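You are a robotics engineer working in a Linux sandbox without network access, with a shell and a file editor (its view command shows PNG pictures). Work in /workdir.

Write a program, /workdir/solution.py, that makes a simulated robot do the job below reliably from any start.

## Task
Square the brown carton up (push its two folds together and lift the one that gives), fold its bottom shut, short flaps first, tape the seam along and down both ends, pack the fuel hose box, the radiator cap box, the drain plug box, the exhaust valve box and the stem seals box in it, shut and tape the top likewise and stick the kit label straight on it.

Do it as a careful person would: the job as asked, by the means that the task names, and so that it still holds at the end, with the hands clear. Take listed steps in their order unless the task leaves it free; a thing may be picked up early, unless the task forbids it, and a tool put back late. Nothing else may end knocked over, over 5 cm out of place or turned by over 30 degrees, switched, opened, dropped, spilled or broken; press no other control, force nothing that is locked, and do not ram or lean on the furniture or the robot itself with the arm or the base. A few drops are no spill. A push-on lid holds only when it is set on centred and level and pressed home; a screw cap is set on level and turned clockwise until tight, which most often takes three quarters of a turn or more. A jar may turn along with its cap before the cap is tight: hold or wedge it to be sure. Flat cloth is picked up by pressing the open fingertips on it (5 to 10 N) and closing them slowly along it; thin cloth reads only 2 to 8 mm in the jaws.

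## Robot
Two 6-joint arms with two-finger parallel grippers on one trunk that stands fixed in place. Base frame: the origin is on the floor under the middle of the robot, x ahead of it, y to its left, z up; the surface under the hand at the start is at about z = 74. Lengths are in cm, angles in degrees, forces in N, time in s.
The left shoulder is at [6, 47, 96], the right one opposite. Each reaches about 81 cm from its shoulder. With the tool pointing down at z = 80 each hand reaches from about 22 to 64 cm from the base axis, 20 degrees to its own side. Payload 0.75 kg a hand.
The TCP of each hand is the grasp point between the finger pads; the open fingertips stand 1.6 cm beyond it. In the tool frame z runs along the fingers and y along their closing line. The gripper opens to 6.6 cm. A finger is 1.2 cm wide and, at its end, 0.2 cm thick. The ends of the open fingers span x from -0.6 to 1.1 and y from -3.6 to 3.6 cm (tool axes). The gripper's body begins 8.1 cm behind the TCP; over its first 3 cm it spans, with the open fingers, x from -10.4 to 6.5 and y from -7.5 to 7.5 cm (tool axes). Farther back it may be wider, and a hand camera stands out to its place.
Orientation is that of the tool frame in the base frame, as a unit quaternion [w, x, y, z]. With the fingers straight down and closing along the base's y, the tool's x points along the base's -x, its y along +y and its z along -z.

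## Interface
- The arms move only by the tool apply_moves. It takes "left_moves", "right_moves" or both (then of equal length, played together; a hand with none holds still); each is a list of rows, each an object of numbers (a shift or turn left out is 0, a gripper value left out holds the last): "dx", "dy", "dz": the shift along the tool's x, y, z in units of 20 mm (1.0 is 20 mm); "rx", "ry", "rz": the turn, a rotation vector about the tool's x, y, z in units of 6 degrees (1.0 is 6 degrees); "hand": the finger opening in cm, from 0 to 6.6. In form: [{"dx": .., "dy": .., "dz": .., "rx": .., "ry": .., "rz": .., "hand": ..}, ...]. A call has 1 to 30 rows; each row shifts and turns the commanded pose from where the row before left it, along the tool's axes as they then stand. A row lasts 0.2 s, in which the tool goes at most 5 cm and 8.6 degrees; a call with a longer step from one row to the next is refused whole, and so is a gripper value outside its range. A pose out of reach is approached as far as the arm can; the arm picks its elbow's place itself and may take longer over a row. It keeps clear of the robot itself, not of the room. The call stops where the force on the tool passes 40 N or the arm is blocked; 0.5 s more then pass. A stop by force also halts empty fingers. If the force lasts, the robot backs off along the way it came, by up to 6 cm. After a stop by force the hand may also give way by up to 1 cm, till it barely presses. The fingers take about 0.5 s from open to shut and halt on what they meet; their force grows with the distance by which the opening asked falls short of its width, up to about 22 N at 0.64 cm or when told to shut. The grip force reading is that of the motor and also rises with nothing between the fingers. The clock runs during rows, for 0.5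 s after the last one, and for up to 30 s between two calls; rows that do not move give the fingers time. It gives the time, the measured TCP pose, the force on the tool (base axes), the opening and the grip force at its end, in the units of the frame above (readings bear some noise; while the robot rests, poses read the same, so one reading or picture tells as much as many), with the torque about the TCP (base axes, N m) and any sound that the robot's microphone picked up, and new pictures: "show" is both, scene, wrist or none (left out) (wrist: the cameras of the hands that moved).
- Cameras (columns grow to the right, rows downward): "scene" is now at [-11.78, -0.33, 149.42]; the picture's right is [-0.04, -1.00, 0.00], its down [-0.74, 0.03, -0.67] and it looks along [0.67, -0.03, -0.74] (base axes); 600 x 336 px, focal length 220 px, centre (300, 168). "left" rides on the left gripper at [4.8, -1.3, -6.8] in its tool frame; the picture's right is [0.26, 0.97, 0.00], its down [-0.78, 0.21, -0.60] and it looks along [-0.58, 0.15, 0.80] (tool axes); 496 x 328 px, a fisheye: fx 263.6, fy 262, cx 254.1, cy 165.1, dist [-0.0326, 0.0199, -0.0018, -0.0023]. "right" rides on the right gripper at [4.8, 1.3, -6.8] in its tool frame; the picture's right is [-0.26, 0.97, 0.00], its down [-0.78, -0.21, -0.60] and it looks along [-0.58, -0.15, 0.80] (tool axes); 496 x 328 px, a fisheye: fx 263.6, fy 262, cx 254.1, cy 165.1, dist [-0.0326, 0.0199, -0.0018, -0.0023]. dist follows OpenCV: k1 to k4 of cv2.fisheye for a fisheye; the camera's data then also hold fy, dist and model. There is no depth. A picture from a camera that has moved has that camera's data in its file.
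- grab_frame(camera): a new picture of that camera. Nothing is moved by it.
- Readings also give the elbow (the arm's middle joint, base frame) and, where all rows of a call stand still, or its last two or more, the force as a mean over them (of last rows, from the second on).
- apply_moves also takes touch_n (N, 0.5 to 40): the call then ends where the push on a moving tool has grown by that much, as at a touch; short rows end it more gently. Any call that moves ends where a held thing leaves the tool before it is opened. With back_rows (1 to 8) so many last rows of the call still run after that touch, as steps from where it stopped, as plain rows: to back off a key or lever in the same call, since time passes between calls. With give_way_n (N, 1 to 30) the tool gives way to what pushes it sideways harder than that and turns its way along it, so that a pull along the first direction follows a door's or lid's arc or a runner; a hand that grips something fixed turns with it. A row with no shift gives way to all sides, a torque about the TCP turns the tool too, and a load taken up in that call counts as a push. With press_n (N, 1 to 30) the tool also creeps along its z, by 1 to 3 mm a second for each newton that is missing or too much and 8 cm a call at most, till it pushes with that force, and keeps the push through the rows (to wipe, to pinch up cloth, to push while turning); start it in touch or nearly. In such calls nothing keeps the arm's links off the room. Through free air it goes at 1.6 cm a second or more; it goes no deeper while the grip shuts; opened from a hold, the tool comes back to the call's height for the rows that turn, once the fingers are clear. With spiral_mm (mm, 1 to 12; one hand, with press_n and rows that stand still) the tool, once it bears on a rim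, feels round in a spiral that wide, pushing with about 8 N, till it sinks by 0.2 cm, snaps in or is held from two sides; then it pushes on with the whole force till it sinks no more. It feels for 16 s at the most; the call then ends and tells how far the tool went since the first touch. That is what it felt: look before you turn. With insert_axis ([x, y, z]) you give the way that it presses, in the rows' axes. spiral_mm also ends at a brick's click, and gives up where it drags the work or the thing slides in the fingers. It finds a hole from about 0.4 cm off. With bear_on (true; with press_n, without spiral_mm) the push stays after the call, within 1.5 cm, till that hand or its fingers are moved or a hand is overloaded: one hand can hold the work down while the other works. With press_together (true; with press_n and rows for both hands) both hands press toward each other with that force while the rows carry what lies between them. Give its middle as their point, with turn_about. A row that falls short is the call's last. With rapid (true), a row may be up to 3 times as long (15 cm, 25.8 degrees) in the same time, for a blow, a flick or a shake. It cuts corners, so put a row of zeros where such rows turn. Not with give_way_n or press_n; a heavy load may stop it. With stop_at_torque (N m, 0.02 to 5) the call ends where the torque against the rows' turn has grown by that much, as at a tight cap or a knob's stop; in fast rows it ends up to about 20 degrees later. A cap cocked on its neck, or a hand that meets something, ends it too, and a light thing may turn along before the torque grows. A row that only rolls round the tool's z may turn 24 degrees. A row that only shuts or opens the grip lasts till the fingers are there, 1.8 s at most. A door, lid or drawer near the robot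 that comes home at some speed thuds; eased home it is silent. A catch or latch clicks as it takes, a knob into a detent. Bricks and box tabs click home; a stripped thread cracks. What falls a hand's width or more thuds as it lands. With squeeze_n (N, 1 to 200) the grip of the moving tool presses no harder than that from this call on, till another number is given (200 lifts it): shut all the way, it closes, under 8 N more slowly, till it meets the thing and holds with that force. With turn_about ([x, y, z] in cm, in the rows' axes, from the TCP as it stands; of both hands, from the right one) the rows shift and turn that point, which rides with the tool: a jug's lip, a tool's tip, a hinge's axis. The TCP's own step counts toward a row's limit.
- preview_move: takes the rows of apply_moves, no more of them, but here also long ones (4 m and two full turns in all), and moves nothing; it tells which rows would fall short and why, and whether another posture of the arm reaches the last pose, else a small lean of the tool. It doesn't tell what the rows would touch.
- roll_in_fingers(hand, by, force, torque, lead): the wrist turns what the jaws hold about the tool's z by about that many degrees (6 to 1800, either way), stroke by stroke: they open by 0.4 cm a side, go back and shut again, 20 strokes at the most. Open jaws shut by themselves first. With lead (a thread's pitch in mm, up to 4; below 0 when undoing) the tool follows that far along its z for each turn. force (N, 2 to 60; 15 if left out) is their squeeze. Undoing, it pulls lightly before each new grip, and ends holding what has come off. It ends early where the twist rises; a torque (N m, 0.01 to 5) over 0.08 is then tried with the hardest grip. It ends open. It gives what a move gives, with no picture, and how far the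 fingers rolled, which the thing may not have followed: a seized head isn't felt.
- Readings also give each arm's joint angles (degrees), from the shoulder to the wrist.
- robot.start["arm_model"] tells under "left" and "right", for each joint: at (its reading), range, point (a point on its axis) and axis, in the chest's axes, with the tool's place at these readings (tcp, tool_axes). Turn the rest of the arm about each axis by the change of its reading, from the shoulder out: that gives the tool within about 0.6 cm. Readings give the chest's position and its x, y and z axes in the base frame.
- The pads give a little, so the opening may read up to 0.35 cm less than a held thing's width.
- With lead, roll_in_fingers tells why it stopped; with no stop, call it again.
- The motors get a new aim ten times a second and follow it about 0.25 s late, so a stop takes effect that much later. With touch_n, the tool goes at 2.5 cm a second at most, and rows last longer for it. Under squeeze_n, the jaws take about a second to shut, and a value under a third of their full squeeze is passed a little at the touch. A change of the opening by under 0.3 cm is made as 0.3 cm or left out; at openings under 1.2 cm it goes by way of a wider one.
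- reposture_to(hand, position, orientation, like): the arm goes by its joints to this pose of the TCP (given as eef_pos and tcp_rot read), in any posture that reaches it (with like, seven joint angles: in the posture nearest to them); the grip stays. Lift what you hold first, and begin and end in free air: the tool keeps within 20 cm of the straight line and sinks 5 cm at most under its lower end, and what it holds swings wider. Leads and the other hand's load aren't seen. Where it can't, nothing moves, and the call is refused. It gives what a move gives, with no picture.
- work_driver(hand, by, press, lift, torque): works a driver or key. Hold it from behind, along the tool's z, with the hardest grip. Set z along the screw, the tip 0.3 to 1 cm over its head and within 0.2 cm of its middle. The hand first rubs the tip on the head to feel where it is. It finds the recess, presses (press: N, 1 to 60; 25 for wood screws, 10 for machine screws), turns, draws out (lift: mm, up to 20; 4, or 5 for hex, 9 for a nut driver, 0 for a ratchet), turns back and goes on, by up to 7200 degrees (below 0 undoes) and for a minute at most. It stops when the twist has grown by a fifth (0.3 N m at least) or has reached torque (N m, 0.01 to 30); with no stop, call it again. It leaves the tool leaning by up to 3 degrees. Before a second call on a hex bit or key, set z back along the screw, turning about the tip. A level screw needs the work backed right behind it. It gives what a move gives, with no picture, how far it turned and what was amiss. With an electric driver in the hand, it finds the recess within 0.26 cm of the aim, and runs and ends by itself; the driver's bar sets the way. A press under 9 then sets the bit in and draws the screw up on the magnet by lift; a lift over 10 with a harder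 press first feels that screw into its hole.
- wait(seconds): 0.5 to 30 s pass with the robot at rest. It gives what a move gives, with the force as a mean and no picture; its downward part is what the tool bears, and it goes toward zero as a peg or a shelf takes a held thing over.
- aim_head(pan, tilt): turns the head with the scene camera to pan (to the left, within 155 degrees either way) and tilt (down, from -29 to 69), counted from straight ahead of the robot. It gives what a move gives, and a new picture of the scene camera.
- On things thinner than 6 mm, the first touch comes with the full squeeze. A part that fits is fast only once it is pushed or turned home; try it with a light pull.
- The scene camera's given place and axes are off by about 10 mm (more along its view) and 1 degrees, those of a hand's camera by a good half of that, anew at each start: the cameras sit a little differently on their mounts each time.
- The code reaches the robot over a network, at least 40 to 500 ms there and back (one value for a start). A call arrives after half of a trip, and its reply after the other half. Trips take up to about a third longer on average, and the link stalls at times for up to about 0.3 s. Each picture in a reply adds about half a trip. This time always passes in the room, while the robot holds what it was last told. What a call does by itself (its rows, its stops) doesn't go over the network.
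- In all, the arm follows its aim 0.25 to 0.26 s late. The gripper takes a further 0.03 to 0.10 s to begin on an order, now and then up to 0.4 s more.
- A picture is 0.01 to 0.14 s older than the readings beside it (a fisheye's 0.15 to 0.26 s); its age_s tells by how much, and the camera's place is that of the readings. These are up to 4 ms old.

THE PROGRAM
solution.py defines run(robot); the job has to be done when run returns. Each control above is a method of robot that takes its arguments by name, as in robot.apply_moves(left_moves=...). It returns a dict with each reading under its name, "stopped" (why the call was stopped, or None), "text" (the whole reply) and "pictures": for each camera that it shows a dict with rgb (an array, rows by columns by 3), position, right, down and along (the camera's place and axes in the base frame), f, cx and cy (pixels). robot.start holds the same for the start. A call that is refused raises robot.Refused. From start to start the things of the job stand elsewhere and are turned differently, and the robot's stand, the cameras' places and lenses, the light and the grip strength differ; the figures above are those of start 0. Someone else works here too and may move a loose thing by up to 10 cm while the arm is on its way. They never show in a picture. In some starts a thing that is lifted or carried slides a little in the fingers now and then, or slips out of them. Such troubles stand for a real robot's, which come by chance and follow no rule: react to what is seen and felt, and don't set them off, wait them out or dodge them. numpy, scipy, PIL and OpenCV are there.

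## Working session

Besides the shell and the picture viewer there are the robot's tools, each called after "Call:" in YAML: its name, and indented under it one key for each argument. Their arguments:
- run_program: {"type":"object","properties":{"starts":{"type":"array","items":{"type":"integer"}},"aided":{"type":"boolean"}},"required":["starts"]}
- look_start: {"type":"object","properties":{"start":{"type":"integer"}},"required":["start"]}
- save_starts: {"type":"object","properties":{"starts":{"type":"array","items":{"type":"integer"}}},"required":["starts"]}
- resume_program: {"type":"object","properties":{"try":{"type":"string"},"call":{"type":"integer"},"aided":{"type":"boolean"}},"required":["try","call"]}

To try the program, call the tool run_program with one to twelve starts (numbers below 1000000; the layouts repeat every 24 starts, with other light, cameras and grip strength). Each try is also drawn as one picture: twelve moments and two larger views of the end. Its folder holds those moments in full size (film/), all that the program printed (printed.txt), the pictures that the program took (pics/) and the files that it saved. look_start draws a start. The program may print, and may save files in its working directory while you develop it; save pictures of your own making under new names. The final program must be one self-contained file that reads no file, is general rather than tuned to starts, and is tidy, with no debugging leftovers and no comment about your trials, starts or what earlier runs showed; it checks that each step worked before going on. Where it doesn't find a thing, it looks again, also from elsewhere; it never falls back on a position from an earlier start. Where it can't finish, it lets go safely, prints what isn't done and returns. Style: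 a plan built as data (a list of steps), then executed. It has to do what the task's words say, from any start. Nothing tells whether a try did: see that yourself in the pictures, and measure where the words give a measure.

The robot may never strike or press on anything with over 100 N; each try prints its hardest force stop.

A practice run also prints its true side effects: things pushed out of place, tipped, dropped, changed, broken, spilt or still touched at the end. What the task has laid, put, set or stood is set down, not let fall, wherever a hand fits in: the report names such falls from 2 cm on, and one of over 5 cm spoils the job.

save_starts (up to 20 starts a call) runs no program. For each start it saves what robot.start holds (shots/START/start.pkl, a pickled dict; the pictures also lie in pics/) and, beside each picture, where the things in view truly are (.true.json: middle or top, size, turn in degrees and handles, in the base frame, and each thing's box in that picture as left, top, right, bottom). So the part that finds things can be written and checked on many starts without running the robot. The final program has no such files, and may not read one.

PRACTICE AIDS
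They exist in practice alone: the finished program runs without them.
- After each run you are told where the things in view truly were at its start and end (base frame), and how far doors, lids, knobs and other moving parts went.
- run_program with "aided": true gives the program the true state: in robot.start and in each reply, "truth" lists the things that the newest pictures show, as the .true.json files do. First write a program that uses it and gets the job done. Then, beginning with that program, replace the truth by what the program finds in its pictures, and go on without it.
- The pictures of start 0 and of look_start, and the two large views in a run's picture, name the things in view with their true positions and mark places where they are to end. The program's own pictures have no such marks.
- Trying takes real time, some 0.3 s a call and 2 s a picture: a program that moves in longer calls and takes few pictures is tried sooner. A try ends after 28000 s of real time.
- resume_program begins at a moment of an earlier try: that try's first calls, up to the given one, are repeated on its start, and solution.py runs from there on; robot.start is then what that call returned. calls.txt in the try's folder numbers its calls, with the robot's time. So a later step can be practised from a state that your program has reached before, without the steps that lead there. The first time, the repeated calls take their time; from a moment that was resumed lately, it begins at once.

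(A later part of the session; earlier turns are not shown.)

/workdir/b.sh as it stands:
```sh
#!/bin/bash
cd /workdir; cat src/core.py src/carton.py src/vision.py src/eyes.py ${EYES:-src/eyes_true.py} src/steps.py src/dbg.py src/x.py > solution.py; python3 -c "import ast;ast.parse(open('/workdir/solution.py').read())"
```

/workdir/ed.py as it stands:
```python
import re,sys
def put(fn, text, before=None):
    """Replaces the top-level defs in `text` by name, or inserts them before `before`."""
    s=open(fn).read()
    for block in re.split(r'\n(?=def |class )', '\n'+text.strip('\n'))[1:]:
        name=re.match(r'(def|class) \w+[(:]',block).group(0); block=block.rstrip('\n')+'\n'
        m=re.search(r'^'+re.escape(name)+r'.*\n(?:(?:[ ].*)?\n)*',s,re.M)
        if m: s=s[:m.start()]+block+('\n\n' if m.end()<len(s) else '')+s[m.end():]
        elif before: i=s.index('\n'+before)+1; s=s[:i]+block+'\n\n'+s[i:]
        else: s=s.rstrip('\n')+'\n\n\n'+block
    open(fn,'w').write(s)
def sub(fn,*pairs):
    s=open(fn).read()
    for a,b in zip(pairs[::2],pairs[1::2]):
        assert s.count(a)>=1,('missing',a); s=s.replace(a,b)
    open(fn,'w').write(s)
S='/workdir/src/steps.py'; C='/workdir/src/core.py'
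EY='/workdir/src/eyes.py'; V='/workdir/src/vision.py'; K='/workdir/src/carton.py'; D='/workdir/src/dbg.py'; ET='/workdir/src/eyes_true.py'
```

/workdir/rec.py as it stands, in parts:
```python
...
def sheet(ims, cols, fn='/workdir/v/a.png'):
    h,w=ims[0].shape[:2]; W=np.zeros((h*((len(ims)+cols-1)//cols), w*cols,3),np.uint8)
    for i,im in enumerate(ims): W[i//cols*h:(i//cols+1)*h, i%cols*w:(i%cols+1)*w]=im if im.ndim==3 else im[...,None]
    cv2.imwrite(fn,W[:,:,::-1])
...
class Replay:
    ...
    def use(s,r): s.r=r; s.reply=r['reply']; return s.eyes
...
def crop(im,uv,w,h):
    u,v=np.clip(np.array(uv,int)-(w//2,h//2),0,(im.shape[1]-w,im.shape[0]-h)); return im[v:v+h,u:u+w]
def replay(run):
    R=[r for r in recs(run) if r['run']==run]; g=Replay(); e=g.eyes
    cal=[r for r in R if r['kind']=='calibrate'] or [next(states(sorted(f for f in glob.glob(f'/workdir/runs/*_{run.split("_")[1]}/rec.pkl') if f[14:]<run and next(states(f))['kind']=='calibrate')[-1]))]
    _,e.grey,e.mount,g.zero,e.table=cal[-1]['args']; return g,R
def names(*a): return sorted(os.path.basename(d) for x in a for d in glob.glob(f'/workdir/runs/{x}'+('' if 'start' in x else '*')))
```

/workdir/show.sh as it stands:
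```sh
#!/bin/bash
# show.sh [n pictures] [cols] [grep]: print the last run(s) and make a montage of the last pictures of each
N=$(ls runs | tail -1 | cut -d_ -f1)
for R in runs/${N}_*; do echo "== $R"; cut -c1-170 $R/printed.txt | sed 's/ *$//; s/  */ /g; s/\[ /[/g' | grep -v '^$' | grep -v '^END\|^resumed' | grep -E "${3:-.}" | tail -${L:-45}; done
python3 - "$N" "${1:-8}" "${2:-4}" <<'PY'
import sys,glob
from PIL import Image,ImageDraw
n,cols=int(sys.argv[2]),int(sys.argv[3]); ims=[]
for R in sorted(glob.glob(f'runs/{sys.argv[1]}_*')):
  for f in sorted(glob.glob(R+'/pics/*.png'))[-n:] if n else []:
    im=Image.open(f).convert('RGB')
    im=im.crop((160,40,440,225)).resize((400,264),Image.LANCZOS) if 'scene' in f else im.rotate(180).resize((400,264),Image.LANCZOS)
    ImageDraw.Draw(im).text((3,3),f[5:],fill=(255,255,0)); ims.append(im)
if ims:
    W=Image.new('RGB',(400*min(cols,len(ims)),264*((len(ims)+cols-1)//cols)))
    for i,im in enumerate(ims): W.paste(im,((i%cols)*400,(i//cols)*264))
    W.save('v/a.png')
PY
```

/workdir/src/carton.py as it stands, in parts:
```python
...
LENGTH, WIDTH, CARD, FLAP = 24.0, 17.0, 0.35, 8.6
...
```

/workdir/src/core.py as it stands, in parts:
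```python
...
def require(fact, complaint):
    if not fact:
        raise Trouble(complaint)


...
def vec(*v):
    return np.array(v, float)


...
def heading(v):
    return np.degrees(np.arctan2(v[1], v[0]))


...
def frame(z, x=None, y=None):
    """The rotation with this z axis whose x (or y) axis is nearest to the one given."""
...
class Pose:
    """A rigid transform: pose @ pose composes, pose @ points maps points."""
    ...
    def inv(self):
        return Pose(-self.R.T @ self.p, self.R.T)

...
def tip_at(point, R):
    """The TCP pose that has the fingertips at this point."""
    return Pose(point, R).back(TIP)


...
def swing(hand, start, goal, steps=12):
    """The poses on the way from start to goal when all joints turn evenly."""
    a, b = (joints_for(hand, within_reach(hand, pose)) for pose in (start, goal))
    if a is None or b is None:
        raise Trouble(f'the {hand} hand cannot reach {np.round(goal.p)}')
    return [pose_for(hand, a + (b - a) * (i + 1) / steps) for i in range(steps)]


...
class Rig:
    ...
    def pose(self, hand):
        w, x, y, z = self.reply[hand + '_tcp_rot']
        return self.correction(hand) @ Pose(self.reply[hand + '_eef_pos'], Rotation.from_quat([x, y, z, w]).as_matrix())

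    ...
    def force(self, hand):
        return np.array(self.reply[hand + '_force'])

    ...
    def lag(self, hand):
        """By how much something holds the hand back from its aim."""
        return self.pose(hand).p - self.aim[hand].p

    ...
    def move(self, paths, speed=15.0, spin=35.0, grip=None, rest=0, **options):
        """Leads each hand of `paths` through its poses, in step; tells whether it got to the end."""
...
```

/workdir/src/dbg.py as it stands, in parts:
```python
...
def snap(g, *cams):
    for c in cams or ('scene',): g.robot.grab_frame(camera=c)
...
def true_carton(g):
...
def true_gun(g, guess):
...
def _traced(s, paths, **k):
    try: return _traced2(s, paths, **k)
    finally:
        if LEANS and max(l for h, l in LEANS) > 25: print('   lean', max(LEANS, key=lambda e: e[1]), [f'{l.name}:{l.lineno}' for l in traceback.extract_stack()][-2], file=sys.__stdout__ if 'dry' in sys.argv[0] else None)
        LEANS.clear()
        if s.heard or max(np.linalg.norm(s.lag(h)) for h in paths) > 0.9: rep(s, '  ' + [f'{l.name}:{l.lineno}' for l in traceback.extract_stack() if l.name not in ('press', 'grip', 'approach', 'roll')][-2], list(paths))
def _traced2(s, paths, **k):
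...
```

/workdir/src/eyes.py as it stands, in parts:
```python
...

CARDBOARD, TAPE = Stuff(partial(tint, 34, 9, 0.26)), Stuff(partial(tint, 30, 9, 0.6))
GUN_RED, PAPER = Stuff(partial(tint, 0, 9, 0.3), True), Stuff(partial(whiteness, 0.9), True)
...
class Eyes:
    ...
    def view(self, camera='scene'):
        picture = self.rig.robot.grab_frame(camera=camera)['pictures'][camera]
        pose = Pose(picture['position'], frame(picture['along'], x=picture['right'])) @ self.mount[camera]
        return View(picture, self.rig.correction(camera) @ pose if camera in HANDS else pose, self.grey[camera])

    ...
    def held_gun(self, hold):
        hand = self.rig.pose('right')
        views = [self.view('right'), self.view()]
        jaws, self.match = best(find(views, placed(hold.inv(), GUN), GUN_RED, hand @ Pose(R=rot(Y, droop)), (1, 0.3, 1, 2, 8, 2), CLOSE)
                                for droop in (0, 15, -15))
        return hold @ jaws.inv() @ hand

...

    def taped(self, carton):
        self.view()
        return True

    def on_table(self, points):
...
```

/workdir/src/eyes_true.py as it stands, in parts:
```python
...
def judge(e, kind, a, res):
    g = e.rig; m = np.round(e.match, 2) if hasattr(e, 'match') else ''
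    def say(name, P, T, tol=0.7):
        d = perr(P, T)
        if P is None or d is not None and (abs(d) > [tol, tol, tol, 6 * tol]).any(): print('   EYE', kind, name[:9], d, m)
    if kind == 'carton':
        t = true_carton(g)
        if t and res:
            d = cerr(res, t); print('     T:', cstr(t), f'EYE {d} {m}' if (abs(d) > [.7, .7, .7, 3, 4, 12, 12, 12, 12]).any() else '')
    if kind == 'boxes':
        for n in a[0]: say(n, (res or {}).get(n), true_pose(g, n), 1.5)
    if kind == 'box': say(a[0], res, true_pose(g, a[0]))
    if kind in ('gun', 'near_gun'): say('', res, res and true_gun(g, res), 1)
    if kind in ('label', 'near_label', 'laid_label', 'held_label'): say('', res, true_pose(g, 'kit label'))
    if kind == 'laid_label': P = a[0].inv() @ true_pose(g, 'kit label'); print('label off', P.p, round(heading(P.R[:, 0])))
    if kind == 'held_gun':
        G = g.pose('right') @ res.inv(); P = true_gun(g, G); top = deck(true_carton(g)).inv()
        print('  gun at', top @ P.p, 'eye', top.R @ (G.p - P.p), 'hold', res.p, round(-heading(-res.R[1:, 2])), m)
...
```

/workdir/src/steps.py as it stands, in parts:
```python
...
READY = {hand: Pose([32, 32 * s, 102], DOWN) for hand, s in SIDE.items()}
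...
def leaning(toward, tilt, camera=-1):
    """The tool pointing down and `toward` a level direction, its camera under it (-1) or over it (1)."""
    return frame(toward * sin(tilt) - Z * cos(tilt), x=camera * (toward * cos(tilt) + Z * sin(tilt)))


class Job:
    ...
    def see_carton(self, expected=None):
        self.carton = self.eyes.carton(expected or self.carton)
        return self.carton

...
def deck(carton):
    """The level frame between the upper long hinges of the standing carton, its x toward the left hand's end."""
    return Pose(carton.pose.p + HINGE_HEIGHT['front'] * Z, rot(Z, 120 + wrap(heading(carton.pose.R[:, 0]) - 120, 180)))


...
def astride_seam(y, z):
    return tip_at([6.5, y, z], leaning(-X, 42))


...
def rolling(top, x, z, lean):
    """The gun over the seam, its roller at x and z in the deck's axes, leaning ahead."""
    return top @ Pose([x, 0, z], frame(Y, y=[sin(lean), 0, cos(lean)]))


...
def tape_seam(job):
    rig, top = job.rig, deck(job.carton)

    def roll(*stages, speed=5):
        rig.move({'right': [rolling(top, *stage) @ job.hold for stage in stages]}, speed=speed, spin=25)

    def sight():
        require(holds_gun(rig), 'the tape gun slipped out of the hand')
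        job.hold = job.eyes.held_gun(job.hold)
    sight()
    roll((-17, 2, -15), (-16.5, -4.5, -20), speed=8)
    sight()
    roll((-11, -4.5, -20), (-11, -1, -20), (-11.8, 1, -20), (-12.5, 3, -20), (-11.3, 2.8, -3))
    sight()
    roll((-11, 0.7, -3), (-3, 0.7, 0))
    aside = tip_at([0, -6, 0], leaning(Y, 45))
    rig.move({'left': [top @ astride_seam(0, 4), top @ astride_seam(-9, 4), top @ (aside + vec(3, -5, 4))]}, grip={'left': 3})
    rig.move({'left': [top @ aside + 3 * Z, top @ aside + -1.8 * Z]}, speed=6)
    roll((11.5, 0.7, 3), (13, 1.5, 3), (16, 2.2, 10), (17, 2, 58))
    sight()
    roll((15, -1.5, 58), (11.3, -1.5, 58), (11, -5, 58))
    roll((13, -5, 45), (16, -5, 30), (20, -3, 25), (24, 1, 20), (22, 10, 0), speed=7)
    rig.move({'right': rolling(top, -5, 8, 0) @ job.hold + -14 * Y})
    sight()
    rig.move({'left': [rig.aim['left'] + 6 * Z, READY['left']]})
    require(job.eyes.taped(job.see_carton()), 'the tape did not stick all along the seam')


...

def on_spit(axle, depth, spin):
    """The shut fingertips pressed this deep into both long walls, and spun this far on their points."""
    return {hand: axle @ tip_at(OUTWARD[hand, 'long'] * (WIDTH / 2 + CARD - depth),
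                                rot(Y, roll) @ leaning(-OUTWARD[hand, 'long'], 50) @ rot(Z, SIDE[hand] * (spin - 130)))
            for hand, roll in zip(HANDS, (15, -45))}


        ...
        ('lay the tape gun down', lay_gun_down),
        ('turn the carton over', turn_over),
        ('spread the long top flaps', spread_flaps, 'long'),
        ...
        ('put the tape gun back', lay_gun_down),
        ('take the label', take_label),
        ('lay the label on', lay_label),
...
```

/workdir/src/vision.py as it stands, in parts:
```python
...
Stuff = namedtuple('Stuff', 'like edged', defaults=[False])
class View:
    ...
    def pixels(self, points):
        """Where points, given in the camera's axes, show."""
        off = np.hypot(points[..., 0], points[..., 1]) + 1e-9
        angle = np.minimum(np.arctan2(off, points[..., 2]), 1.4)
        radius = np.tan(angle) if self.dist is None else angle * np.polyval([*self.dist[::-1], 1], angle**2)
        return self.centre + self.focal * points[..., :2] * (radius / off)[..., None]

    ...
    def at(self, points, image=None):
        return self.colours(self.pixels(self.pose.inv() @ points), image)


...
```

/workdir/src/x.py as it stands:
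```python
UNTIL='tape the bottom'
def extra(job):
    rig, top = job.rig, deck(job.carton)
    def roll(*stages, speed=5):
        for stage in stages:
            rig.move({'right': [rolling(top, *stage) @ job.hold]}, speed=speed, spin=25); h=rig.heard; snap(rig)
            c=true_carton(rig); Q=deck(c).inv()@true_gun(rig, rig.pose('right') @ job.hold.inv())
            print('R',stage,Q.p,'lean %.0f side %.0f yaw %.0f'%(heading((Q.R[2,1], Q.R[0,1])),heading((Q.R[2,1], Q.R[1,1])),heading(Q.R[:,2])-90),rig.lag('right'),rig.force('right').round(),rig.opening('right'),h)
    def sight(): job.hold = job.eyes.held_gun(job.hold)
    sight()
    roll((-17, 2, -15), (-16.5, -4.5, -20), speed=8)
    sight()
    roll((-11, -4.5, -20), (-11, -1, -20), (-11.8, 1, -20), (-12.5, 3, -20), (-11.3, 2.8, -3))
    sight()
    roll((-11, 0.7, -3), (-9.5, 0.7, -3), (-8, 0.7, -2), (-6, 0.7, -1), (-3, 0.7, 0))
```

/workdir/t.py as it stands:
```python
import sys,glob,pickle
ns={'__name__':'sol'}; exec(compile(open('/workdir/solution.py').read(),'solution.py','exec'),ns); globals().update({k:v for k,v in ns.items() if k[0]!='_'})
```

View /workdir/v/a.png

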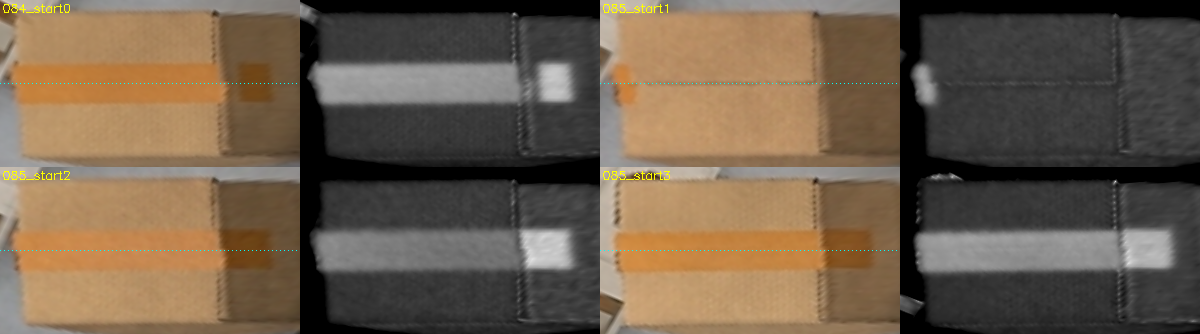

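```bash
cd /workdir && cat > e.py <<'E'
from ed import *
sub(EY,"""    def taped(self, carton):
        self.view()
        return True
""",'''    def taped(self, camera, top, start, end):
        """The share of a stretch of the seam that is under tape; beyond the deck's ends the stretch runs down the walls."""
        run = np.arange(start, end, 0.25)
        x = np.clip(run, -LENGTH / 2 - CARD, LENGTH / 2 + CARD)
        points = np.column_stack([x, 0 * x, -np.abs(run - x)])[:, None] + np.outer(np.arange(-6, 6.1, 0.5), Y)
        rgb = cv2.blur(self.view(camera).at(top @ points), (1, 3))
        richness = 1 - rgb[..., 2] / (rgb[..., 0] + 0.01)
        covered = richness > np.median(richness) + 0.08
        return covered[:, [10, 14]].all(1).mean()
''',"CARDBOARD, TAPE = Stuff(partial(tint, 34, 9, 0.26)), Stuff(partial(tint, 30, 9, 0.6))","CARDBOARD = Stuff(partial(tint, 34, 9, 0.26))")
sub(S,"    roll((-11, 0.7, -3), (-3, 0.7, 0))\n","    roll((-11.3, 0.6, -3))\n    roll((-3, 0.6, 0), speed=2.5)\n",
"    roll((-11, -4.5, -20), (-11, -1, -20), (-11.8, 1, -20), (-12.5, 3, -20), (-11.3, 2.8, -3))","    roll((-11, -4.5, -20))\n    roll((-11, -1, -20), (-11.8, 1, -20), (-12.5, 3, -20), (-11.5, 2.8, -3))",
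"def roll(*stages, speed=5)","def roll(*stages, speed=3.5)","(11.5, 0.7, 3)","(11.5, 0.6, 3)",
"    roll((15, -1.5, 58), (11.3, -1.5, 58), (11, -5, 58))","    roll((15, -0.7, 58), (11.3, -0.7, 58))\n    roll((11, -5, 58))",
"    require(job.eyes.taped(job.see_carton()), 'the tape did not stick all along the seam')\n","",
"        ('turn the carton over', turn_over),","        ('check the bottom tape', check_tape),\n        ('turn the carton over', turn_over),",
"        ('take the label', take_label),","        ('check the top tape', check_tape),\n        ('take the label', take_label),")
put(S,'''
def check_tape(job):
    rig, top = job.rig, deck(job.see_carton())
    shares = [job.eyes.taped('scene', top, -11, 11), job.eyes.taped('scene', top, 14.5, 16.5)]
    rig.move({'right': swing('right', rig.aim['right'], top @ Pose([-20, 0, 4], frame(-Z, x=Y)))}, rest=2)
    shares.append(job.eyes.taped('right', top, -16.5, -14.5))
    rig.move({'right': swing('right', rig.aim['right'], READY['right'])})
    require(min(shares) > 0.8, 'the tape does not run along the whole seam and down both ends')
''','def on_spit')
sub(ET,"    if kind == 'boxes':","    if kind == 'taped': print('   taped', a[2], round(res, 2))\n    if kind == 'boxes':")
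sub(D,"max(np.linalg.norm(s.lag(h)) for h in paths) > 0.9","max(max(np.linalg.norm(s.lag(h)), np.linalg.norm(s.force(h)) / 25) for h in paths) > 0.9")
E
python3 e.py; echo > src/x.py; ./b.sh && ./dry.py 083
```

```text
dry ok 083_start0 805
dry ok 083_start1 775
dry ok 083_start2 804
dry ok 083_start3 768
```

Call:
run_program:
  starts: [1,2,4,5]
  aided: true

```text
start 1: the program ran to its end; ended at 478 s after 234 calls; force stops 0; side effects: none; picture: runs/091_start1/film.png
truly, at the start (base frame, cm): fuel hose box middle [43.6, 32.1, 76.0], turned -37.0 degrees; brown carton inside top [41.0, -3.5, 82.8], turned -104.0 degrees; radiator cap box middle [38.1, 45.1, 76.0], turned 112.0 degrees; drain plug box middle [34.7, 22.9, 75.3], turned 1.0 degrees; exhaust valve box middle [52.3, 15.8, 75.4], turned 106.0 degrees; stem seals box middle [31.3, 31.8, 75.1], turned 11.0 degrees; kit label middle [55.9, -44.1, 81.5], turned -66.0 degrees; brown carton back wall middle [41.4, -21.1, 75.2], turned to 178.0 degrees (shut 90.0, open 0.0); brown carton back bottom flap middle [32.2, -18.8, 75.2], turned to 0.0 degrees (shut 90.0, open 0.0); brown carton front bottom flap middle [36.3, -2.3, 74.2], turned to 0.0 degrees (shut 90.0, open 0.0); brown carton back top flap middle [50.5, -23.3, 75.2], turned to 0.0 degrees (shut 90.0, open 0.0); brown carton left wall middle [46.2, -1.1, 74.9], turned to 2.0 degrees (shut 90.0, open 0.0); brown carton left bottom flap middle [37.5, 1.0, 74.9], turned to 0.0 degrees (shut 90.0, open 0.0); brown carton front top flap middle [54.5, -6.8, 74.2], turned to 0.0 degrees (shut 90.0, open 0.0); brown carton left top flap middle [54.9, -3.3, 74.9], turned to 0.0 degrees (shut 90.0, open 0.0); red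 tape gun middle [37.1, -47.2, 76.9], turned 70.0 degrees
truly, at the end (base frame, cm): brown carton middle [31.6, -13.6, 87.6], turned -30.0 degrees; fuel hose box middle [46.9, 52.6, 76.0], turned 3.0 degrees; brown carton inside top [35.9, -6.1, 92.1], turned -30.0 degrees; radiator cap box middle [38.1, 45.1, 76.0], turned 112.0 degrees; drain plug box middle [32.3, 55.7, 75.3], turned 0.0 degrees; exhaust valve box middle [58.6, 53.5, 75.4], turned 90.0 degrees; stem seals box middle [28.6, 37.8, 75.1], turned 90.0 degrees; kit label middle [55.9, -44.1, 81.5], turned -66.0 degrees; brown carton front bottom flap middle [33.7, -9.9, 92.7], turned to 90.4 degrees (shut 90.0, open 0.0); red tape gun middle [36.9, -47.7, 76.9], turned 71.0 degrees; brown carton front top flap middle [31.6, -13.5, 78.3], turned to 1.7 degrees (shut 90.0, open 0.0); brown carton left bottom flap middle [29.3, -2.5, 91.9], turned to 95.7 degrees (shut 90.0, open 0.0); brown carton back bottom flap middle [38.6, -2.6, 92.7], turned to 90.4 degrees (shut 90.0, open 0.0); brown carton back wall middle [40.7, 1.1, 87.6], turned to 92.1 degrees (shut 90.0, open 0.0); brown carton left wall middle [25.6, -0.2, 87.6], turned to 87.9 degrees (shut 90.0, open 0.0); label feeder middle [58.3, -43.0, 77.7], turned -66.0 degrees
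truly, parts that move: brown carton back wall turns from 90 (shut) to 0 (open) degrees: 178 at the start, 64.5 to 178 on the way, 92.1 at the end; brown carton back bottom flap turns from 90 (shut) to 0 (open) degrees: 0 at the start, -4.3 to 90.4 on the way, 90.4 at the end; brown carton front bottom flap turns from 90 (shut) to 0 (open) degrees: 0 at the start, -1.4 to 90.5 on the way, 90.4 at the end; brown carton back top flap turns from 90 (shut) to 0 (open) degrees: 0 at the start, -4.4 to 2.2 on the way, 2.2 at the end; brown carton left wall turns from 90 (shut) to 0 (open) degrees: 2 at the start, 2 to 115.5 on the way, 87.9 at the end; brown carton left bottom flap turns from 90 (shut) to 0 (open) degrees: 0 at the start, -9.8 to 163.5 on the way, 95.7 at the end; brown carton front top flap turns from 90 (shut) to 0 (open) degrees: 0 at the start, 0 to 6.3 on the way, 1.7 at the end; brown carton left top flap turns from 90 (shut) to 0 (open) degrees: 0 at the start, 0 to 0 on the way, 0 at the end

start 2: the program ran to its end; ended at 507 s after 242 calls; force stops 0; side effects: none; picture: runs/091_start2/film.png
truly, at the start (base frame, cm): brown carton middle [47.2, 3.3, 74.2], turned -96.0 degrees; fuel hose box middle [49.7, 32.6, 76.0], turned -1.0 degrees; brown carton inside top [42.7, 3.8, 82.8], turned -96.0 degrees; radiator cap box middle [42.2, 21.4, 76.0], turned -96.0 degrees; drain plug box middle [32.1, 23.6, 75.3], turned -151.0 degrees; exhaust valve box middle [61.5, 33.3, 75.4], turned -142.0 degrees; stem seals box middle [51.0, 25.0, 75.1], turned 68.0 degrees; kit label middle [58.5, -45.5, 81.5], turned -90.0 degrees; brown carton back bottom flap middle [36.0, -12.6, 75.2], turned to 0.0 degrees (shut 90.0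, open 0.0); brown carton back wall middle [45.3, -13.6, 75.2], turned to 178.0 degrees (shut 90.0, open 0.0); brown carton front bottom flap middle [37.8, 4.3, 74.2], turned to 0.0 degrees (shut 90.0, open 0.0); brown carton left bottom flap middle [38.6, 7.8, 74.9], turned to 0.0 degrees (shut 90.0, open 0.0); brown carton left wall middle [47.5, 6.8, 74.9], turned to 2.0 degrees (shut 90.0, open 0.0); brown carton back top flap middle [54.6, -14.6, 75.2], turned to 0.0 degrees (shut 90.0, open 0.0); brown carton left top flap middle [56.5, 5.8, 74.9], turned to 0.0 degrees (shut 90.0, open 0.0); brown carton front top flap middle [56.5, 2.2, 74.2], turned to 0.0 degrees (shut 90.0, open 0.0)
truly, at the end (base frame, cm): brown carton middle [30.9, -13.4, 87.6], turned -27.0 degrees; fuel hose box middle [49.3, 48.2, 76.0], turned 1.0 degrees; brown carton inside top [34.9, -5.7, 92.1], turned -27.0 degrees; radiator cap box middle [49.2, 60.3, 76.0], turned -89.0 degrees; drain plug box middle [35.5, 52.0, 75.3], turned -180.0 degrees; exhaust valve box middle [35.3, 62.1, 75.4], turned -180.0 degrees; stem seals box middle [59.5, 58.1, 75.1], turned 91.0 degrees; kit label middle [58.5, -45.5, 81.5], turned -90.0 degrees; brown carton front bottom flap middle [32.9, -9.5, 92.7], turned to 90.4 degrees (shut 90.0, open 0.0); red tape gun middle [34.5, -44.9, 76.9], turned 90.0 degrees; brown carton front top flap middle [30.9, -13.3, 78.3], turned to 1.8 degrees (shut 90.0, open 0.0); brown carton left bottom flap middle [28.0, -2.3, 91.8], turned to 97.4 degrees (shut 90.0, open 0.0); brown carton back bottom flap middle [37.4, -2.1, 92.7], turned to 90.4 degrees (shut 90.0, open 0.0); brown carton back wall middle [39.4, 1.8, 87.6], turned to 91.9 degrees (shut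 90.0, open 0.0); brown carton left wall middle [24.3, -0.2, 87.6], turned to 88.1 degrees (shut 90.0, open 0.0); brown carton back top flap middle [39.3, 1.7, 78.3], turned to 1.7 degrees (shut 90.0, open 0.0)
truly, parts that move: brown carton back bottom flap turns from 90 (shut) to 0 (open) degrees: 0 at the start, -5.4 to 90.5 on the way, 90.4 at the end; brown carton back wall turns from 90 (shut) to 0 (open) degrees: 178 at the start, 74.4 to 178 on the way, 91.9 at the end; brown carton front bottom flap turns from 90 (shut) to 0 (open) degrees: 0 at the start, -1.5 to 90.6 on the way, 90.4 at the end; brown carton left bottom flap turns from 90 (shut) to 0 (open) degrees: 0 at the start, -10.4 to 166.9 on the way, 97.4 at the end; brown carton left wall turns from 90 (shut) to 0 (open) degrees: 2 at the start, 2 to 105.6 on the way, 88.1 at the end; brown carton back top flap turns from 90 (shut) to 0 (open) degrees: 0 at the start, -0.1 to 1.7 on the way, 1.7 at the end; brown carton left top flap turns from 90 (shut) to 0 (open) degrees: 0 at the start, 0 to 0 on the way, -0 at the end; brown carton front top flap turns from 90 (shut) to 0 (open) degrees: 0 at the start, 0 to 5.8 on the way, 1.8 at the end

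start 4: the program ran to its end; ended at 204 s after 86 calls; force stops 1, the hardest at 40 N; side effects: kit valve is still touched; picture: runs/091_start4/film.png
truly, at the start (base frame, cm): fuel hose box middle [49.8, 21.7, 76.0], turned 117.0 degrees; brown carton inside top [42.7, 2.9, 82.8], turned -106.0 degrees; radiator cap box middle [39.6, 21.4, 76.0], turned 63.0 degrees; drain plug box middle [28.7, 20.7, 75.3], turned 23.0 degrees; exhaust valve box middle [53.4, 35.7, 75.4], turned 96.0 degrees; stem seals box middle [42.4, 34.3, 75.1], turned 178.0 degrees; kit label middle [53.3, -44.9, 81.5], turned -81.0 degrees; brown carton back bottom flap middle [33.4, -12.2, 75.2], turned to 0.0 degrees (shut 90.0, open 0.0); brown carton back wall middle [42.4, -14.7, 75.2], turned to 178.0 degrees (shut 90.0, open 0.0); brown carton front bottom flap middle [38.0, 4.2, 74.2], turned to 0.0 degrees (shut 90.0, open 0.0); brown carton left bottom flap middle [39.3, 7.5, 74.9], turned to 0.0 degrees (shut 90.0, open 0.0); brown carton left wall middle [48.0, 5.0, 74.9], turned to 2.0 degrees (shut 90.0, open 0.0); brown carton back top flap middle [51.4, -17.3, 75.2], turned to 0.0 degrees (shut 90.0, open 0.0); brown carton front top flap middle [56.0, -0.9, 74.2], turned to 0.0 degrees (shut 90.0, open 0.0); brown carton left top flap middle [56.6, 2.6, 74.9], turned to 0.0 degrees (shut 90.0, open 0.0); red tape gun middle [35.9, -42.2, 76.9], turned 67.0 degrees
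truly, at the end (base frame, cm): brown carton middle [47.0, 1.6, 74.2], turned -106.0 degrees; fuel hose box middle [33.6, 60.3, 76.0], turned -180.0 degrees; brown carton inside top [42.7, 2.9, 82.8], turned -106.0 degrees; radiator cap box middle [59.6, 60.3, 76.0], turned 90.0 degrees; drain plug box middle [47.2, 62.4, 75.3], turned 0.0 degrees; exhaust valve box middle [33.8, 50.2, 75.4], turned 180.0 degrees; stem seals box middle [42.4, 34.3, 75.1], turned 178.0 degrees; kit label middle [53.3, -44.9, 81.5], turned -81.0 degrees; red tape gun middle [35.9, -42.2, 76.9], turned 67.0 degrees; brown carton left bottom flap middle [39.3, 7.5, 74.9], turned to 0.0 degrees (shut 90.0, open 0.0)
truly, parts that move: brown carton back bottom flap turns from 90 (shut) to 0 (open) degrees: 0 at the start, 0 to 0 on the way, 0 at the end; brown carton back wall turns from 90 (shut) to 0 (open) degrees: 178 at the start, 178 to 178 on the way, 178 at the end; brown carton front bottom flap turns from 90 (shut) to 0 (open) degrees: 0 at the start, 0 to 0 on the way, 0 at the end; brown carton left bottom flap turns from 90 (shut) to 0 (open) degrees: 0 at the start, 0 to 0 on the way, 0 at the end; brown carton left wall turns from 90 (shut) to 0 (open) degrees: 2 at the start, 2 to 2 on the way, 2 at the end; brown carton back top flap turns from 90 (shut) to 0 (open) degrees: 0 at the start, 0 to 0 on the way, 0 at the end; brown carton front top flap turns from 90 (shut) to 0 (open) degrees: 0 at the start, 0 to 0 on the way, 0 at the end; brown carton left top flap turns from 90 (shut) to 0 (open) degrees: 0 at the start, 0 to 0 on the way, 0 at the end

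start 5: the program ran to its end; ended at 452 s after 220 calls; force stops 0; side effects: none; picture: runs/091_start5/film.png
truly, at the start (base frame, cm): brown carton middle [38.5, 8.5, 74.2], turned -90.0 degrees; fuel hose box middle [31.5, 28.2, 76.0], turned 21.0 degrees; brown carton inside top [34.0, 8.5, 82.8], turned -90.0 degrees; radiator cap box middle [42.8, 32.2, 76.0], turned 180.0 degrees; drain plug box middle [57.0, 28.3, 75.3], turned -42.0 degrees; exhaust valve box middle [46.1, 44.4, 75.4], turned -96.0 degrees; stem seals box middle [26.6, 38.4, 75.1], turned 62.0 degrees; kit label middle [53.5, -40.5, 81.5], turned -90.0 degrees; brown carton back bottom flap middle [29.1, -8.5, 75.2], turned to 0.0 degrees (shut 90.0, open 0.0); brown carton back wall middle [38.5, -8.5, 75.2], turned to 178.0 degrees (shut 90.0, open 0.0); brown carton front bottom flap middle [29.1, 8.5, 74.2], turned to 0.0 degrees (shut 90.0, open 0.0); brown carton left bottom flap middle [29.5, 12.0, 74.9], turned to 0.0 degrees (shut 90.0, open 0.0); brown carton left wall middle [38.5, 12.0, 74.9], turned to 2.0 degrees (shut 90.0, open 0.0); brown carton back top flap middle [47.9, -8.5, 75.2], turned to 0.0 degrees (shut 90.0, open 0.0); brown carton front top flap middle [47.9, 8.5, 74.2], turned to 0.0 degrees (shut 90.0, open 0.0); brown carton left top flap middle [47.5, 12.0, 74.9], turned to 0.0 degrees (shut 90.0, open 0.0)
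truly, at the end (base frame, cm): brown carton middle [30.8, -13.2, 87.6], turned -29.0 degrees; fuel hose box middle [53.0, 65.0, 76.0], turned 1.0 degrees; brown carton inside top [35.1, -5.6, 92.1], turned -29.0 degrees; radiator cap box middle [41.0, 65.0, 76.0], turned -179.0 degrees; drain plug box middle [29.0, 66.6, 75.3], turned 1.0 degrees; exhaust valve box middle [46.1, 44.4, 75.4], turned -96.0 degrees; stem seals box middle [26.6, 38.4, 75.1], turned 62.0 degrees; kit label middle [53.5, -40.5, 81.5], turned -90.0 degrees; brown carton front bottom flap middle [32.9, -9.4, 92.7], turned to 90.3 degrees (shut 90.0, open 0.0); brown carton right bottom flap middle [42.3, -9.5, 91.9], turned to 95.8 degrees (shut 90.0, open 0.0); red tape gun middle [29.8, -39.9, 76.9], turned 90.0 degrees; brown carton front top flap middle [30.9, -13.1, 78.3], turned to 1.3 degrees (shut 90.0, open 0.0); brown carton back bottom flap middle [37.8, -2.1, 92.7], turned to 90.4 degrees (shut 90.0, open 0.0); brown carton left bottom flap middle [28.4, -2.1, 91.9], turned to 95.9 degrees (shut 90.0, open 0.0); brown carton back wall middle [39.9, 1.6, 87.6], turned to 92.3 degrees (shut 90.0, open 0.0); label feeder middle [56.1, -40.5, 77.7], turned -90.0 degrees
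truly, parts that move: brown carton back bottom flap turns from 90 (shut) to 0 (open) degrees: 0 at the start, -5.2 to 90.5 on the way, 90.4 at the end; brown carton back wall turns from 90 (shut) to 0 (open) degrees: 178 at the start, 70.2 to 178 on the way, 92.3 at the end; brown carton front bottom flap turns from 90 (shut) to 0 (open) degrees: 0 at the start, -1.5 to 90.4 on the way, 90.3 at the end; brown carton left bottom flap turns from 90 (shut) to 0 (open) degrees: 0 at the start, -9.9 to 166.6 on the way, 95.9 at the end; brown carton left wall turns from 90 (shut) to 0 (open) degrees: 2 at the start, 2 to 109.8 on the way, 87.7 at the end; brown carton back top flap turns from 90 (shut) to 0 (open) degrees: 0 at the start, -2.1 to 0.5 on the way, -1.4 at the end; brown carton front top flap turns from 90 (shut) to 0 (open) degrees: 0 at the start, 0 to 7.1 on the way, 1.3 at the end; brown carton left top flap turns from 90 (shut) to 0 (open) degrees: 0 at the start, 0 to 0 on the way, -0 at the end
```

```bash
cd /workdir; L=9 ./show.sh 0 | cut -c1-130; grep -ho "\['.*" runs/091*/printed.txt | cut -c1-60; grep "taped" runs/091*/printed.txt | cut -c10-50 | tr -s ' \n' ' '
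```

```text
== runs/091_start1
 tape_seam:1247 r e [0.1 0. 0.1] F [-1 0 -8] w2.2 heard: snap
 gun at [-10.7 11.4 7.9] eye [-0.7 0.2 -0.3] hold [3.4 18.8 -0.2] -37 0.41
@219 t446 tape the bottom
@226 t468 lay the tape gun down
 T: p [36.2 -6.3 87.6] yaw 150 tilt 180 sq 88 B[f90 b90 l96] T[]
 taped -11 1.0
 taped 14.5 0.0
 taped -16.5 0.0
TROUBLE the tape does not run along the whole seam and down both ends ['check_tape:1271', 'require:24']
== runs/091_start2
 tape_seam:1247 r e [-0.2 0.1 0.4] F [0 0 -7] w2.2 heard: snap
 gun at [-10.7 10.8 8.3] eye [-1.1 1.4 -0.3] hold [3.5 18. -0.1] -57 0.29
@227 t475 tape the bottom
@234 t497 lay the tape gun down
 T: p [35.1 -5.8 87.6] yaw 153 tilt 180 sq 88 B[f90 b90 l97] T[]
 taped -11 1.0
 taped 14.5 1.0
 taped -16.5 0.0
TROUBLE the tape does not run along the whole seam and down both ends ['check_tape:1271', 'require:24']
== runs/091_start4
cal 0.49 [0.4 -0. -0.1]
 EYE label [0.9 -0.2 0. -0.5] 0.94
@40 t88 look over the table
 !! stop at call 81 row 1 (left hand): the held thing left the tool; the commanded p
 !! stop at call 84 row 2 (left hand): the force on the tool passed its limit at 40
TROUBLE a move was stopped: stopped in row 2 (left hand): the force on the tool passed its limit at 40 N (the readings are from af
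== runs/091_start5
 gun at [-10.6 10.8 8.5] eye [-1.4 1.2 -0.6] hold [3.4 18.3 0.3] -53 0.44
@205 t418 tape the bottom
 EYE gun [-0.8 -1.2 -0. 1.3] 0.7
@212 t440 lay the tape gun down
 T: p [35.4 -5.8 87.6] yaw 151 tilt 180 sq 88 B[f90 r96 b90 l96] T[]
 taped -11 1.0
 taped 14.5 0.0
 taped -16.5 0.0
TROUBLE the tape does not run along the whole seam and down both ends ['check_tape:1271', 'require:24']
['check_tape:1271', 'require:24']
['check_tape:1271', 'require:24']
['make_room:1012', '_traced:1617', '_traced2:1624', 'move:29
['check_tape:1271', 'require:24']
start1/printed.txt: taped -11 1.0 start1/printed.txt: taped 14.5 0.0 start1/printed.txt: taped -16.5 0.0 start2/printed.txt: taped -11 1.0 start2/printed.txt: taped 14.5 1.0 start2/printed.txt: taped -16.5 0.0 start5/printed.txt: taped -11 1.0 start5/printed.txt: taped 14.5 0.0 start5/printed.txt: taped -16.5 0.0 
```

```bash
cd /workdir && cat > tt.py <<'E'
from rec import *
ims=[]
for run in names(*sys.argv[1:]):
    g,R=replay(run); T=[r for r in R if r['kind']=='taped']
    for r in T:
        cam,top,a,b=r['args']
        if a==-11: continue
        v=g.use(r).view(cam); s=4 if cam=='scene' else 1
        im=cv2.resize(np.clip(v.rgb*170,0,255).astype(np.uint8),None,fx=s,fy=s,interpolation=cv2.INTER_CUBIC)
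        uv=s*v.pixels(v.pose.inv()@top@vec(np.sign(a)*12.3,0,-3)); cv2.circle(im,uv.astype(int).tolist(),2,(0,255,255))
        ims.append(crop(im,uv,200,200).copy()); cv2.putText(ims[-1],run,(2,12),0,.4,(255,255,0))
sheet(ims,6)
E
python3 tt.py 091; grep -h -A13 "take the tape gun" runs/091_start[15]/printed.txt | sed 's/  */ /g' | cut -c1-100
```

```text
@195 t385 take the tape gun
 gun at [-17.7 -4.8 3.6] eye [0.1 0.6 0.3] hold [ 3.3 17.8 -0.4] -37 0.55
 gun at [-16.5 -0.2 -5.4] eye [0.3 0.6 0.7] hold [ 3.2 18.1 -0.3] -38 0.66
 tape_seam:1235 r e [ 0.7 -1. 0.1] F [14 0 -2] w2.3 
 gun at [-11.6 -0.7 2.2] eye [0.7 1.3 0.6] hold [ 3.4 18.1 -0.4] -40 0.62
 tape_seam:1238 r e [-0.2 -0.2 1.4] F [7 4 5] w2.2 heard: rip 
 tape_seam:1239 r e [ 0. -0.3 1.3] F [5 3 6] w2.2 heard: rip, rip 
 tape_seam:1242 l e [ 0. -0.5 2.6] F [ 4 -4 20] w3.0 
 tape_seam:1243 r e [ 0. 0. -0.] F [ 0 -2 -2] w2.2 heard: rip, rip, rip, rip 
 gun at [17.2 -0.8 1.7] eye [0.3 0.8 0.2] hold [ 3.2 18.2 -0.3] -39 0.53
 tape_seam:1247 r e [0.1 0. 0.1] F [-1 0 -8] w2.2 heard: snap 
 gun at [-10.7 11.4 7.9] eye [-0.7 0.2 -0.3] hold [ 3.4 18.8 -0.2] -37 0.41
@219 t446 tape the bottom
@226 t468 lay the tape gun down
--
@181 t358 take the tape gun
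 gun at [-17.9 -0.6 3.5] eye [-0.5 1.1 0.3] hold [ 3.3 17.4 -0.3] -50 0.58
 gun at [-16.2 -0.2 -5.1] eye [-0.7 1.5 -0.2] hold [ 3.3 17.9 0.1] -53 0.59
 tape_seam:1235 r e [ 0.9 -1.3 -0.2] F [12 0 -3] w2.2 
 tape_seam:1236 r e [ 0. -0.1 -0.4] F [ 7 4 -1] w2.2 heard: rip 
 gun at [-11. -0.6 2.4] eye [-0.9 1.2 -0.1] hold [ 3.4 18. -0. ] -53 0.56
 tape_seam:1238 r e [-0. 0.1 0.5] F [3 2 5] w2.2 heard: rip 
 tape_seam:1239 r e [-0.1 -0.1 0.6] F [6 4 2] w2.2 heard: rip, rip 
 tape_seam:1241 l e [-0. 0.1 -0.2] F [ 1 -1 1] w3.0 heard: rip 
 tape_seam:1242 l e [-0.2 -0.9 2.7] F [ 4 -3 21] w3.0 
 tape_seam:1243 r e [-0.2 0.2 -0.1] F [ 3 -8 -5] w2.2 heard: rip, rip, rip 
 gun at [18.2 -0.9 0.9] eye [-0.8 0.8 0.8] hold [ 3.5 18. 0. ] -53 0.5
 tape_seam:1247 r e [0. 0.1 0.2] F [ 0 1 -8] w2.2 heard: snap 
 gun at [-10.6 10.8 8.5] eye [-1.4 1.2 -0.6] hold [ 3.4 18.3 0.3] -53 0.44
```

View /workdir/v/a.png

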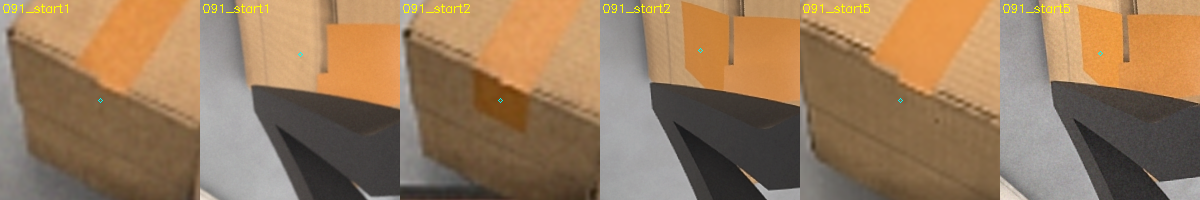

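```bash
cd /workdir && cat > src/x.py <<'E'
UNTIL='tape the bottom'
def extra(job):
    rig, top = job.rig, deck(job.carton)
    def roll(*stages, speed=6, say=0):
        rig.move({'right': [rolling(top, *stage) @ job.hold for stage in stages]}, speed=speed, spin=25); h=rig.heard
        if say:
            snap(rig); c=true_carton(rig); Q=deck(c).inv()@true_gun(rig, rig.pose('right') @ job.hold.inv())
            print('R',stages[-1],Q.p,'lean %.0f side %.0f yaw %.0f'%(heading((Q.R[2,1], Q.R[0,1])),np.degrees(Q.R[2,2]),np.degrees(Q.R[0,2])),rig.lag('right'),h,end=' ')
        return h
    def sight(): job.hold = job.eyes.held_gun(job.hold)
    sight()
    roll((-17, 2, -15), (-16.5, -4.5, -20), speed=8)
    sight()
    for L,x in ((-12,-12.3),(-20,-12.3),(-28,-12.3),(-28,-11),(-36,-12.3),(-36,-13)):
      try:
        roll((-16,-7,L),(x,-7,L)); roll((x,-1,L),speed=3.5,say=1); print('|',roll((-17,0,L),(-18,8,-10),(-17,0,-20)))
      except Trouble as e: print('R',L,e)
    roll((-16,-4,-28),(-12,-4,-28),(-12, -1, -28), (-12, 1, -20), (-12.5, 3, -20), (-11.3, 2.8, -3),(-11.3, 0.6, -3),speed=3.5)
    roll((-3, 0.6, 0),speed=2.5,say=1); print()
    aside = tip_at([0, -6, 0], leaning(Y, 45))
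    rig.move({'left': [top @ astride_seam(0, 4), top @ astride_seam(-9, 4), top @ (aside + vec(3, -5, 4))]}, grip={'left': 3})
    rig.move({'left': [top @ aside + 3 * Z, top @ aside + -1.8 * Z]}, speed=6)
    print('R',roll((11.5, 0.7, 3), (13, 1.5, 3), (22, 5, 10), (17, 2, 58))); sight()
    for L,x in ((50,12),(58,12),(58,11),(64,12),(70,12),(70,11),(76,12)):
      try:
        roll((16,-1,L),(x,-1,L)); roll((x,-7,L),speed=3.5,say=1); print('|',roll((16, -6, 40), (22, 2, 20),(17,0,50)))
      except Trouble as e: print('R',L,e)
E
./b.sh; ./dry.py 091_start1 195
```

```text
Traceback (most recent call last):
  File "/workdir/./dry.py", line 55, in <module>
    for run in sorted(glob.glob(f'/workdir/runs/{sys.argv[1]}'+('' if 'start' in sys.argv[1] else '*'))): dry(run,*map(int,sys.argv[2:]))
                                                                                                          ~~~^^^^^^^^^^^^^^^^^^^^^^^^^^^^
  File "/workdir/./dry.py", line 49, in dry
    with contextlib.redirect_stdout(io.StringIO()): action(job,*args)
                                                    ~~~~~~^^^^^^^^^^^
  File "solution.py", line 1654, in extra
    roll((-16,-7,L),(x,-7,L)); roll((x,-1,L),speed=3.5,say=1); print('|',roll((-17,0,L),(-18,8,-10),(-17,0,-20)))
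                               ~~~~^^^^^^^^^^^^^^^^^^^^^^^^^^
  File "solution.py", line 1645, in roll
    snap(rig); c=true_carton(rig); Q=deck(c).inv()@true_gun(rig, rig.pose('right') @ job.hold.inv())
                                     ~~~~^^^
  File "solution.py", line 1112, in deck
    return Pose(carton.pose.p + HINGE_HEIGHT['front'] * Z, rot(Z, 120 + wrap(heading(carton.pose.R[:, 0]) - 120, 180)))
                ^^^^^^^^^^^
AttributeError: 'NoneType' object has no attribute 'pose'
```

Call:
resume_program:
  try: "091_start1"
  call: 195
  aided: true

```text
start 1: the program ran to its end; ended at 562 s after 67 calls; force stops 0; side effects: kit carton back bottom is still touched; kit tape gun is still touched; picture: runs/092_start1/film.png
truly, at the start (base frame, cm): fuel hose box middle [43.6, 32.1, 76.0], turned -37.0 degrees; brown carton inside top [41.0, -3.5, 82.8], turned -104.0 degrees; radiator cap box middle [38.1, 45.1, 76.0], turned 112.0 degrees; drain plug box middle [34.7, 22.9, 75.3], turned 1.0 degrees; exhaust valve box middle [52.3, 15.8, 75.4], turned 106.0 degrees; stem seals box middle [31.3, 31.8, 75.1], turned 11.0 degrees; kit label middle [55.9, -44.1, 81.5], turned -66.0 degrees; brown carton back wall middle [41.4, -21.1, 75.2], turned to 178.0 degrees (shut 90.0, open 0.0); brown carton back bottom flap middle [32.2, -18.8, 75.2], turned to 0.0 degrees (shut 90.0, open 0.0); brown carton front bottom flap middle [36.3, -2.3, 74.2], turned to 0.0 degrees (shut 90.0, open 0.0); brown carton back top flap middle [50.5, -23.3, 75.2], turned to 0.0 degrees (shut 90.0, open 0.0); brown carton left wall middle [46.2, -1.1, 74.9], turned to 2.0 degrees (shut 90.0, open 0.0); brown carton left bottom flap middle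 [37.5, 1.0, 74.9], turned to 0.0 degrees (shut 90.0, open 0.0); brown carton front top flap middle [54.5, -6.8, 74.2], turned to 0.0 degrees (shut 90.0, open 0.0); brown carton left top flap middle [54.9, -3.3, 74.9], turned to 0.0 degrees (shut 90.0, open 0.0); red tape gun middle [37.1, -47.2, 76.9], turned 70.0 degrees
truly, at the end (base frame, cm): brown carton middle [32.5, -14.2, 87.6], turned -28.0 degrees; fuel hose box middle [46.9, 52.6, 76.0], turned 3.0 degrees; brown carton inside top [36.6, -6.5, 92.1], turned -28.0 degrees; radiator cap box middle [38.1, 45.1, 76.0], turned 112.0 degrees; drain plug box middle [32.3, 55.7, 75.3], turned 0.0 degrees; exhaust valve box middle [58.6, 53.5, 75.4], turned 90.0 degrees; stem seals box middle [28.6, 37.8, 75.1], turned 90.0 degrees; kit label middle [55.9, -44.1, 81.5], turned -66.0 degrees; brown carton back bottom flap middle [39.3, -3.0, 92.7], turned to 90.4 degrees (shut 90.0, open 0.0); brown carton back wall middle [41.3, 0.8, 87.6], turned to 92.2 degrees (shut 90.0, open 0.0); red tape gun middle [14.7, 5.8, 104.8], turned -24.0 degrees; brown carton left bottom flap middle [29.9, -3.1, 91.9], turned to 95.6 degrees (shut 90.0, open 0.0); brown carton front bottom flap middle [34.6, -10.4, 92.7], turned to 90.2 degrees (shut 90.0, open 0.0); brown carton left wall middle [26.2, -0.9, 87.6], turned to 87.8 degrees (shut 90.0, open 0.0); brown carton back top flap middle [41.2, 0.7, 78.3], turned to 2.4 degrees (shut 90.0, open 0.0); brown carton left top flap middle [26.2, -0.9, 78.7], turned to 0.5 degrees (shut 90.0, open 0.0)
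truly, parts that move: brown carton back wall turns from 90 (shut) to 0 (open) degrees: 178 at the start, 64.5 to 178 on the way, 92.2 at the end; brown carton back bottom flap turns from 90 (shut) to 0 (open) degrees: 0 at the start, -4.3 to 90.4 on the way, 90.4 at the end; brown carton front bottom flap turns from 90 (shut) to 0 (open) degrees: 0 at the start, -1.4 to 90.5 on the way, 90.2 at the end; brown carton back top flap turns from 90 (shut) to 0 (open) degrees: 0 at the start, -4.4 to 2.6 on the way, 2.4 at the end; brown carton left wall turns from 90 (shut) to 0 (open) degrees: 2 at the start, 2 to 115.5 on the way, 87.8 at the end; brown carton left bottom flap turns from 90 (shut) to 0 (open) degrees: 0 at the start, -9.8 to 163.5 on the way, 95.6 at the end; brown carton front top flap turns from 90 (shut) to 0 (open) degrees: 0 at the start, -0.1 to 6.3 on the way, 6.3 at the end; brown carton left top flap turns from 90 (shut) to 0 (open) degrees: 0 at the start, 0 to 0.5 on the way, 0.5 at the end
```

```bash
cd /workdir && grep -o "R .*\|!!.*\|^ *| .*" runs/092*/printed.txt | sed 's/  */ /g; s/extra:.*heard//' | cut -c1-130
```

```text
R (-12.3, -1, -12) [-13.7 -0.8 -0.9] lean -8 side -3 yaw 1 [ 0.3 -0.5 0.5] | 
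R (-12.3, -1, -20) [-13.7 -1. -1.6] lean -15 side -2 yaw 2 [ 0.4 -0.5 0.2] | 
R (-12.3, -1, -28) [-13.6 -0.6 -1.9] lean -24 side -2 yaw 1 [ 0.5 -0.6 0.1] | 
R (-11, -1, -28) [-13.7 -0.5 -2.8] lean -19 side -2 yaw 1 [ 0.6 -0.8 -0.1] | 
R (-12.3, -1, -36) [-13.8 -0.6 -2.7] lean -30 side -1 yaw 3 [ 0.4 -0.8 -0.1] | 
R (-13, -1, -36) [-13.8 -0.9 -2.5] lean -32 side -2 yaw 3 [ 0.3 -0.5 -0.3] | 
R (-3, 0.6, 0) [-3.3 -0.6 1.5] lean 1 side -3 yaw 2 [-0. -0.6 2.1] heard: rip, rip 
R heard: rip, rip, rip, snap
R (12, -7, 50) [13.7 0.4 -8.1] lean 45 side -2 yaw 3 [-0.5 0.1 0.2] | 
R (12, -7, 58) [13.7 -0.3 -9. ] lean 51 side -2 yaw -1 [-0.2 0. -0.2] | 
R (11, -7, 58) [13.6 -0.4 -9.5] lean 49 side -5 yaw 2 [-0.5 0.1 -0.2] : snap 
| heard: snap
R (12, -7, 64) [13.8 -0.8 -9.5] lean 57 side -3 yaw -3 [-0.4 0. -0.4] | 
R (12, -7, 70) [13.8 -0.8 -9.8] lean 62 side -3 yaw -3 [-0.5 -0.1 -0.3] : snap 
| heard: snap
R (11, -7, 70) [13.7 -1. -9.8] lean 62 side -4 yaw -0 [-0.6 0.1 -0.4] : snap 
| heard: snap
R (12, -7, 76) [13.7 -1. -9.4] lean 69 side -3 yaw -1 [-0.2 -0. -0.2] | 
```

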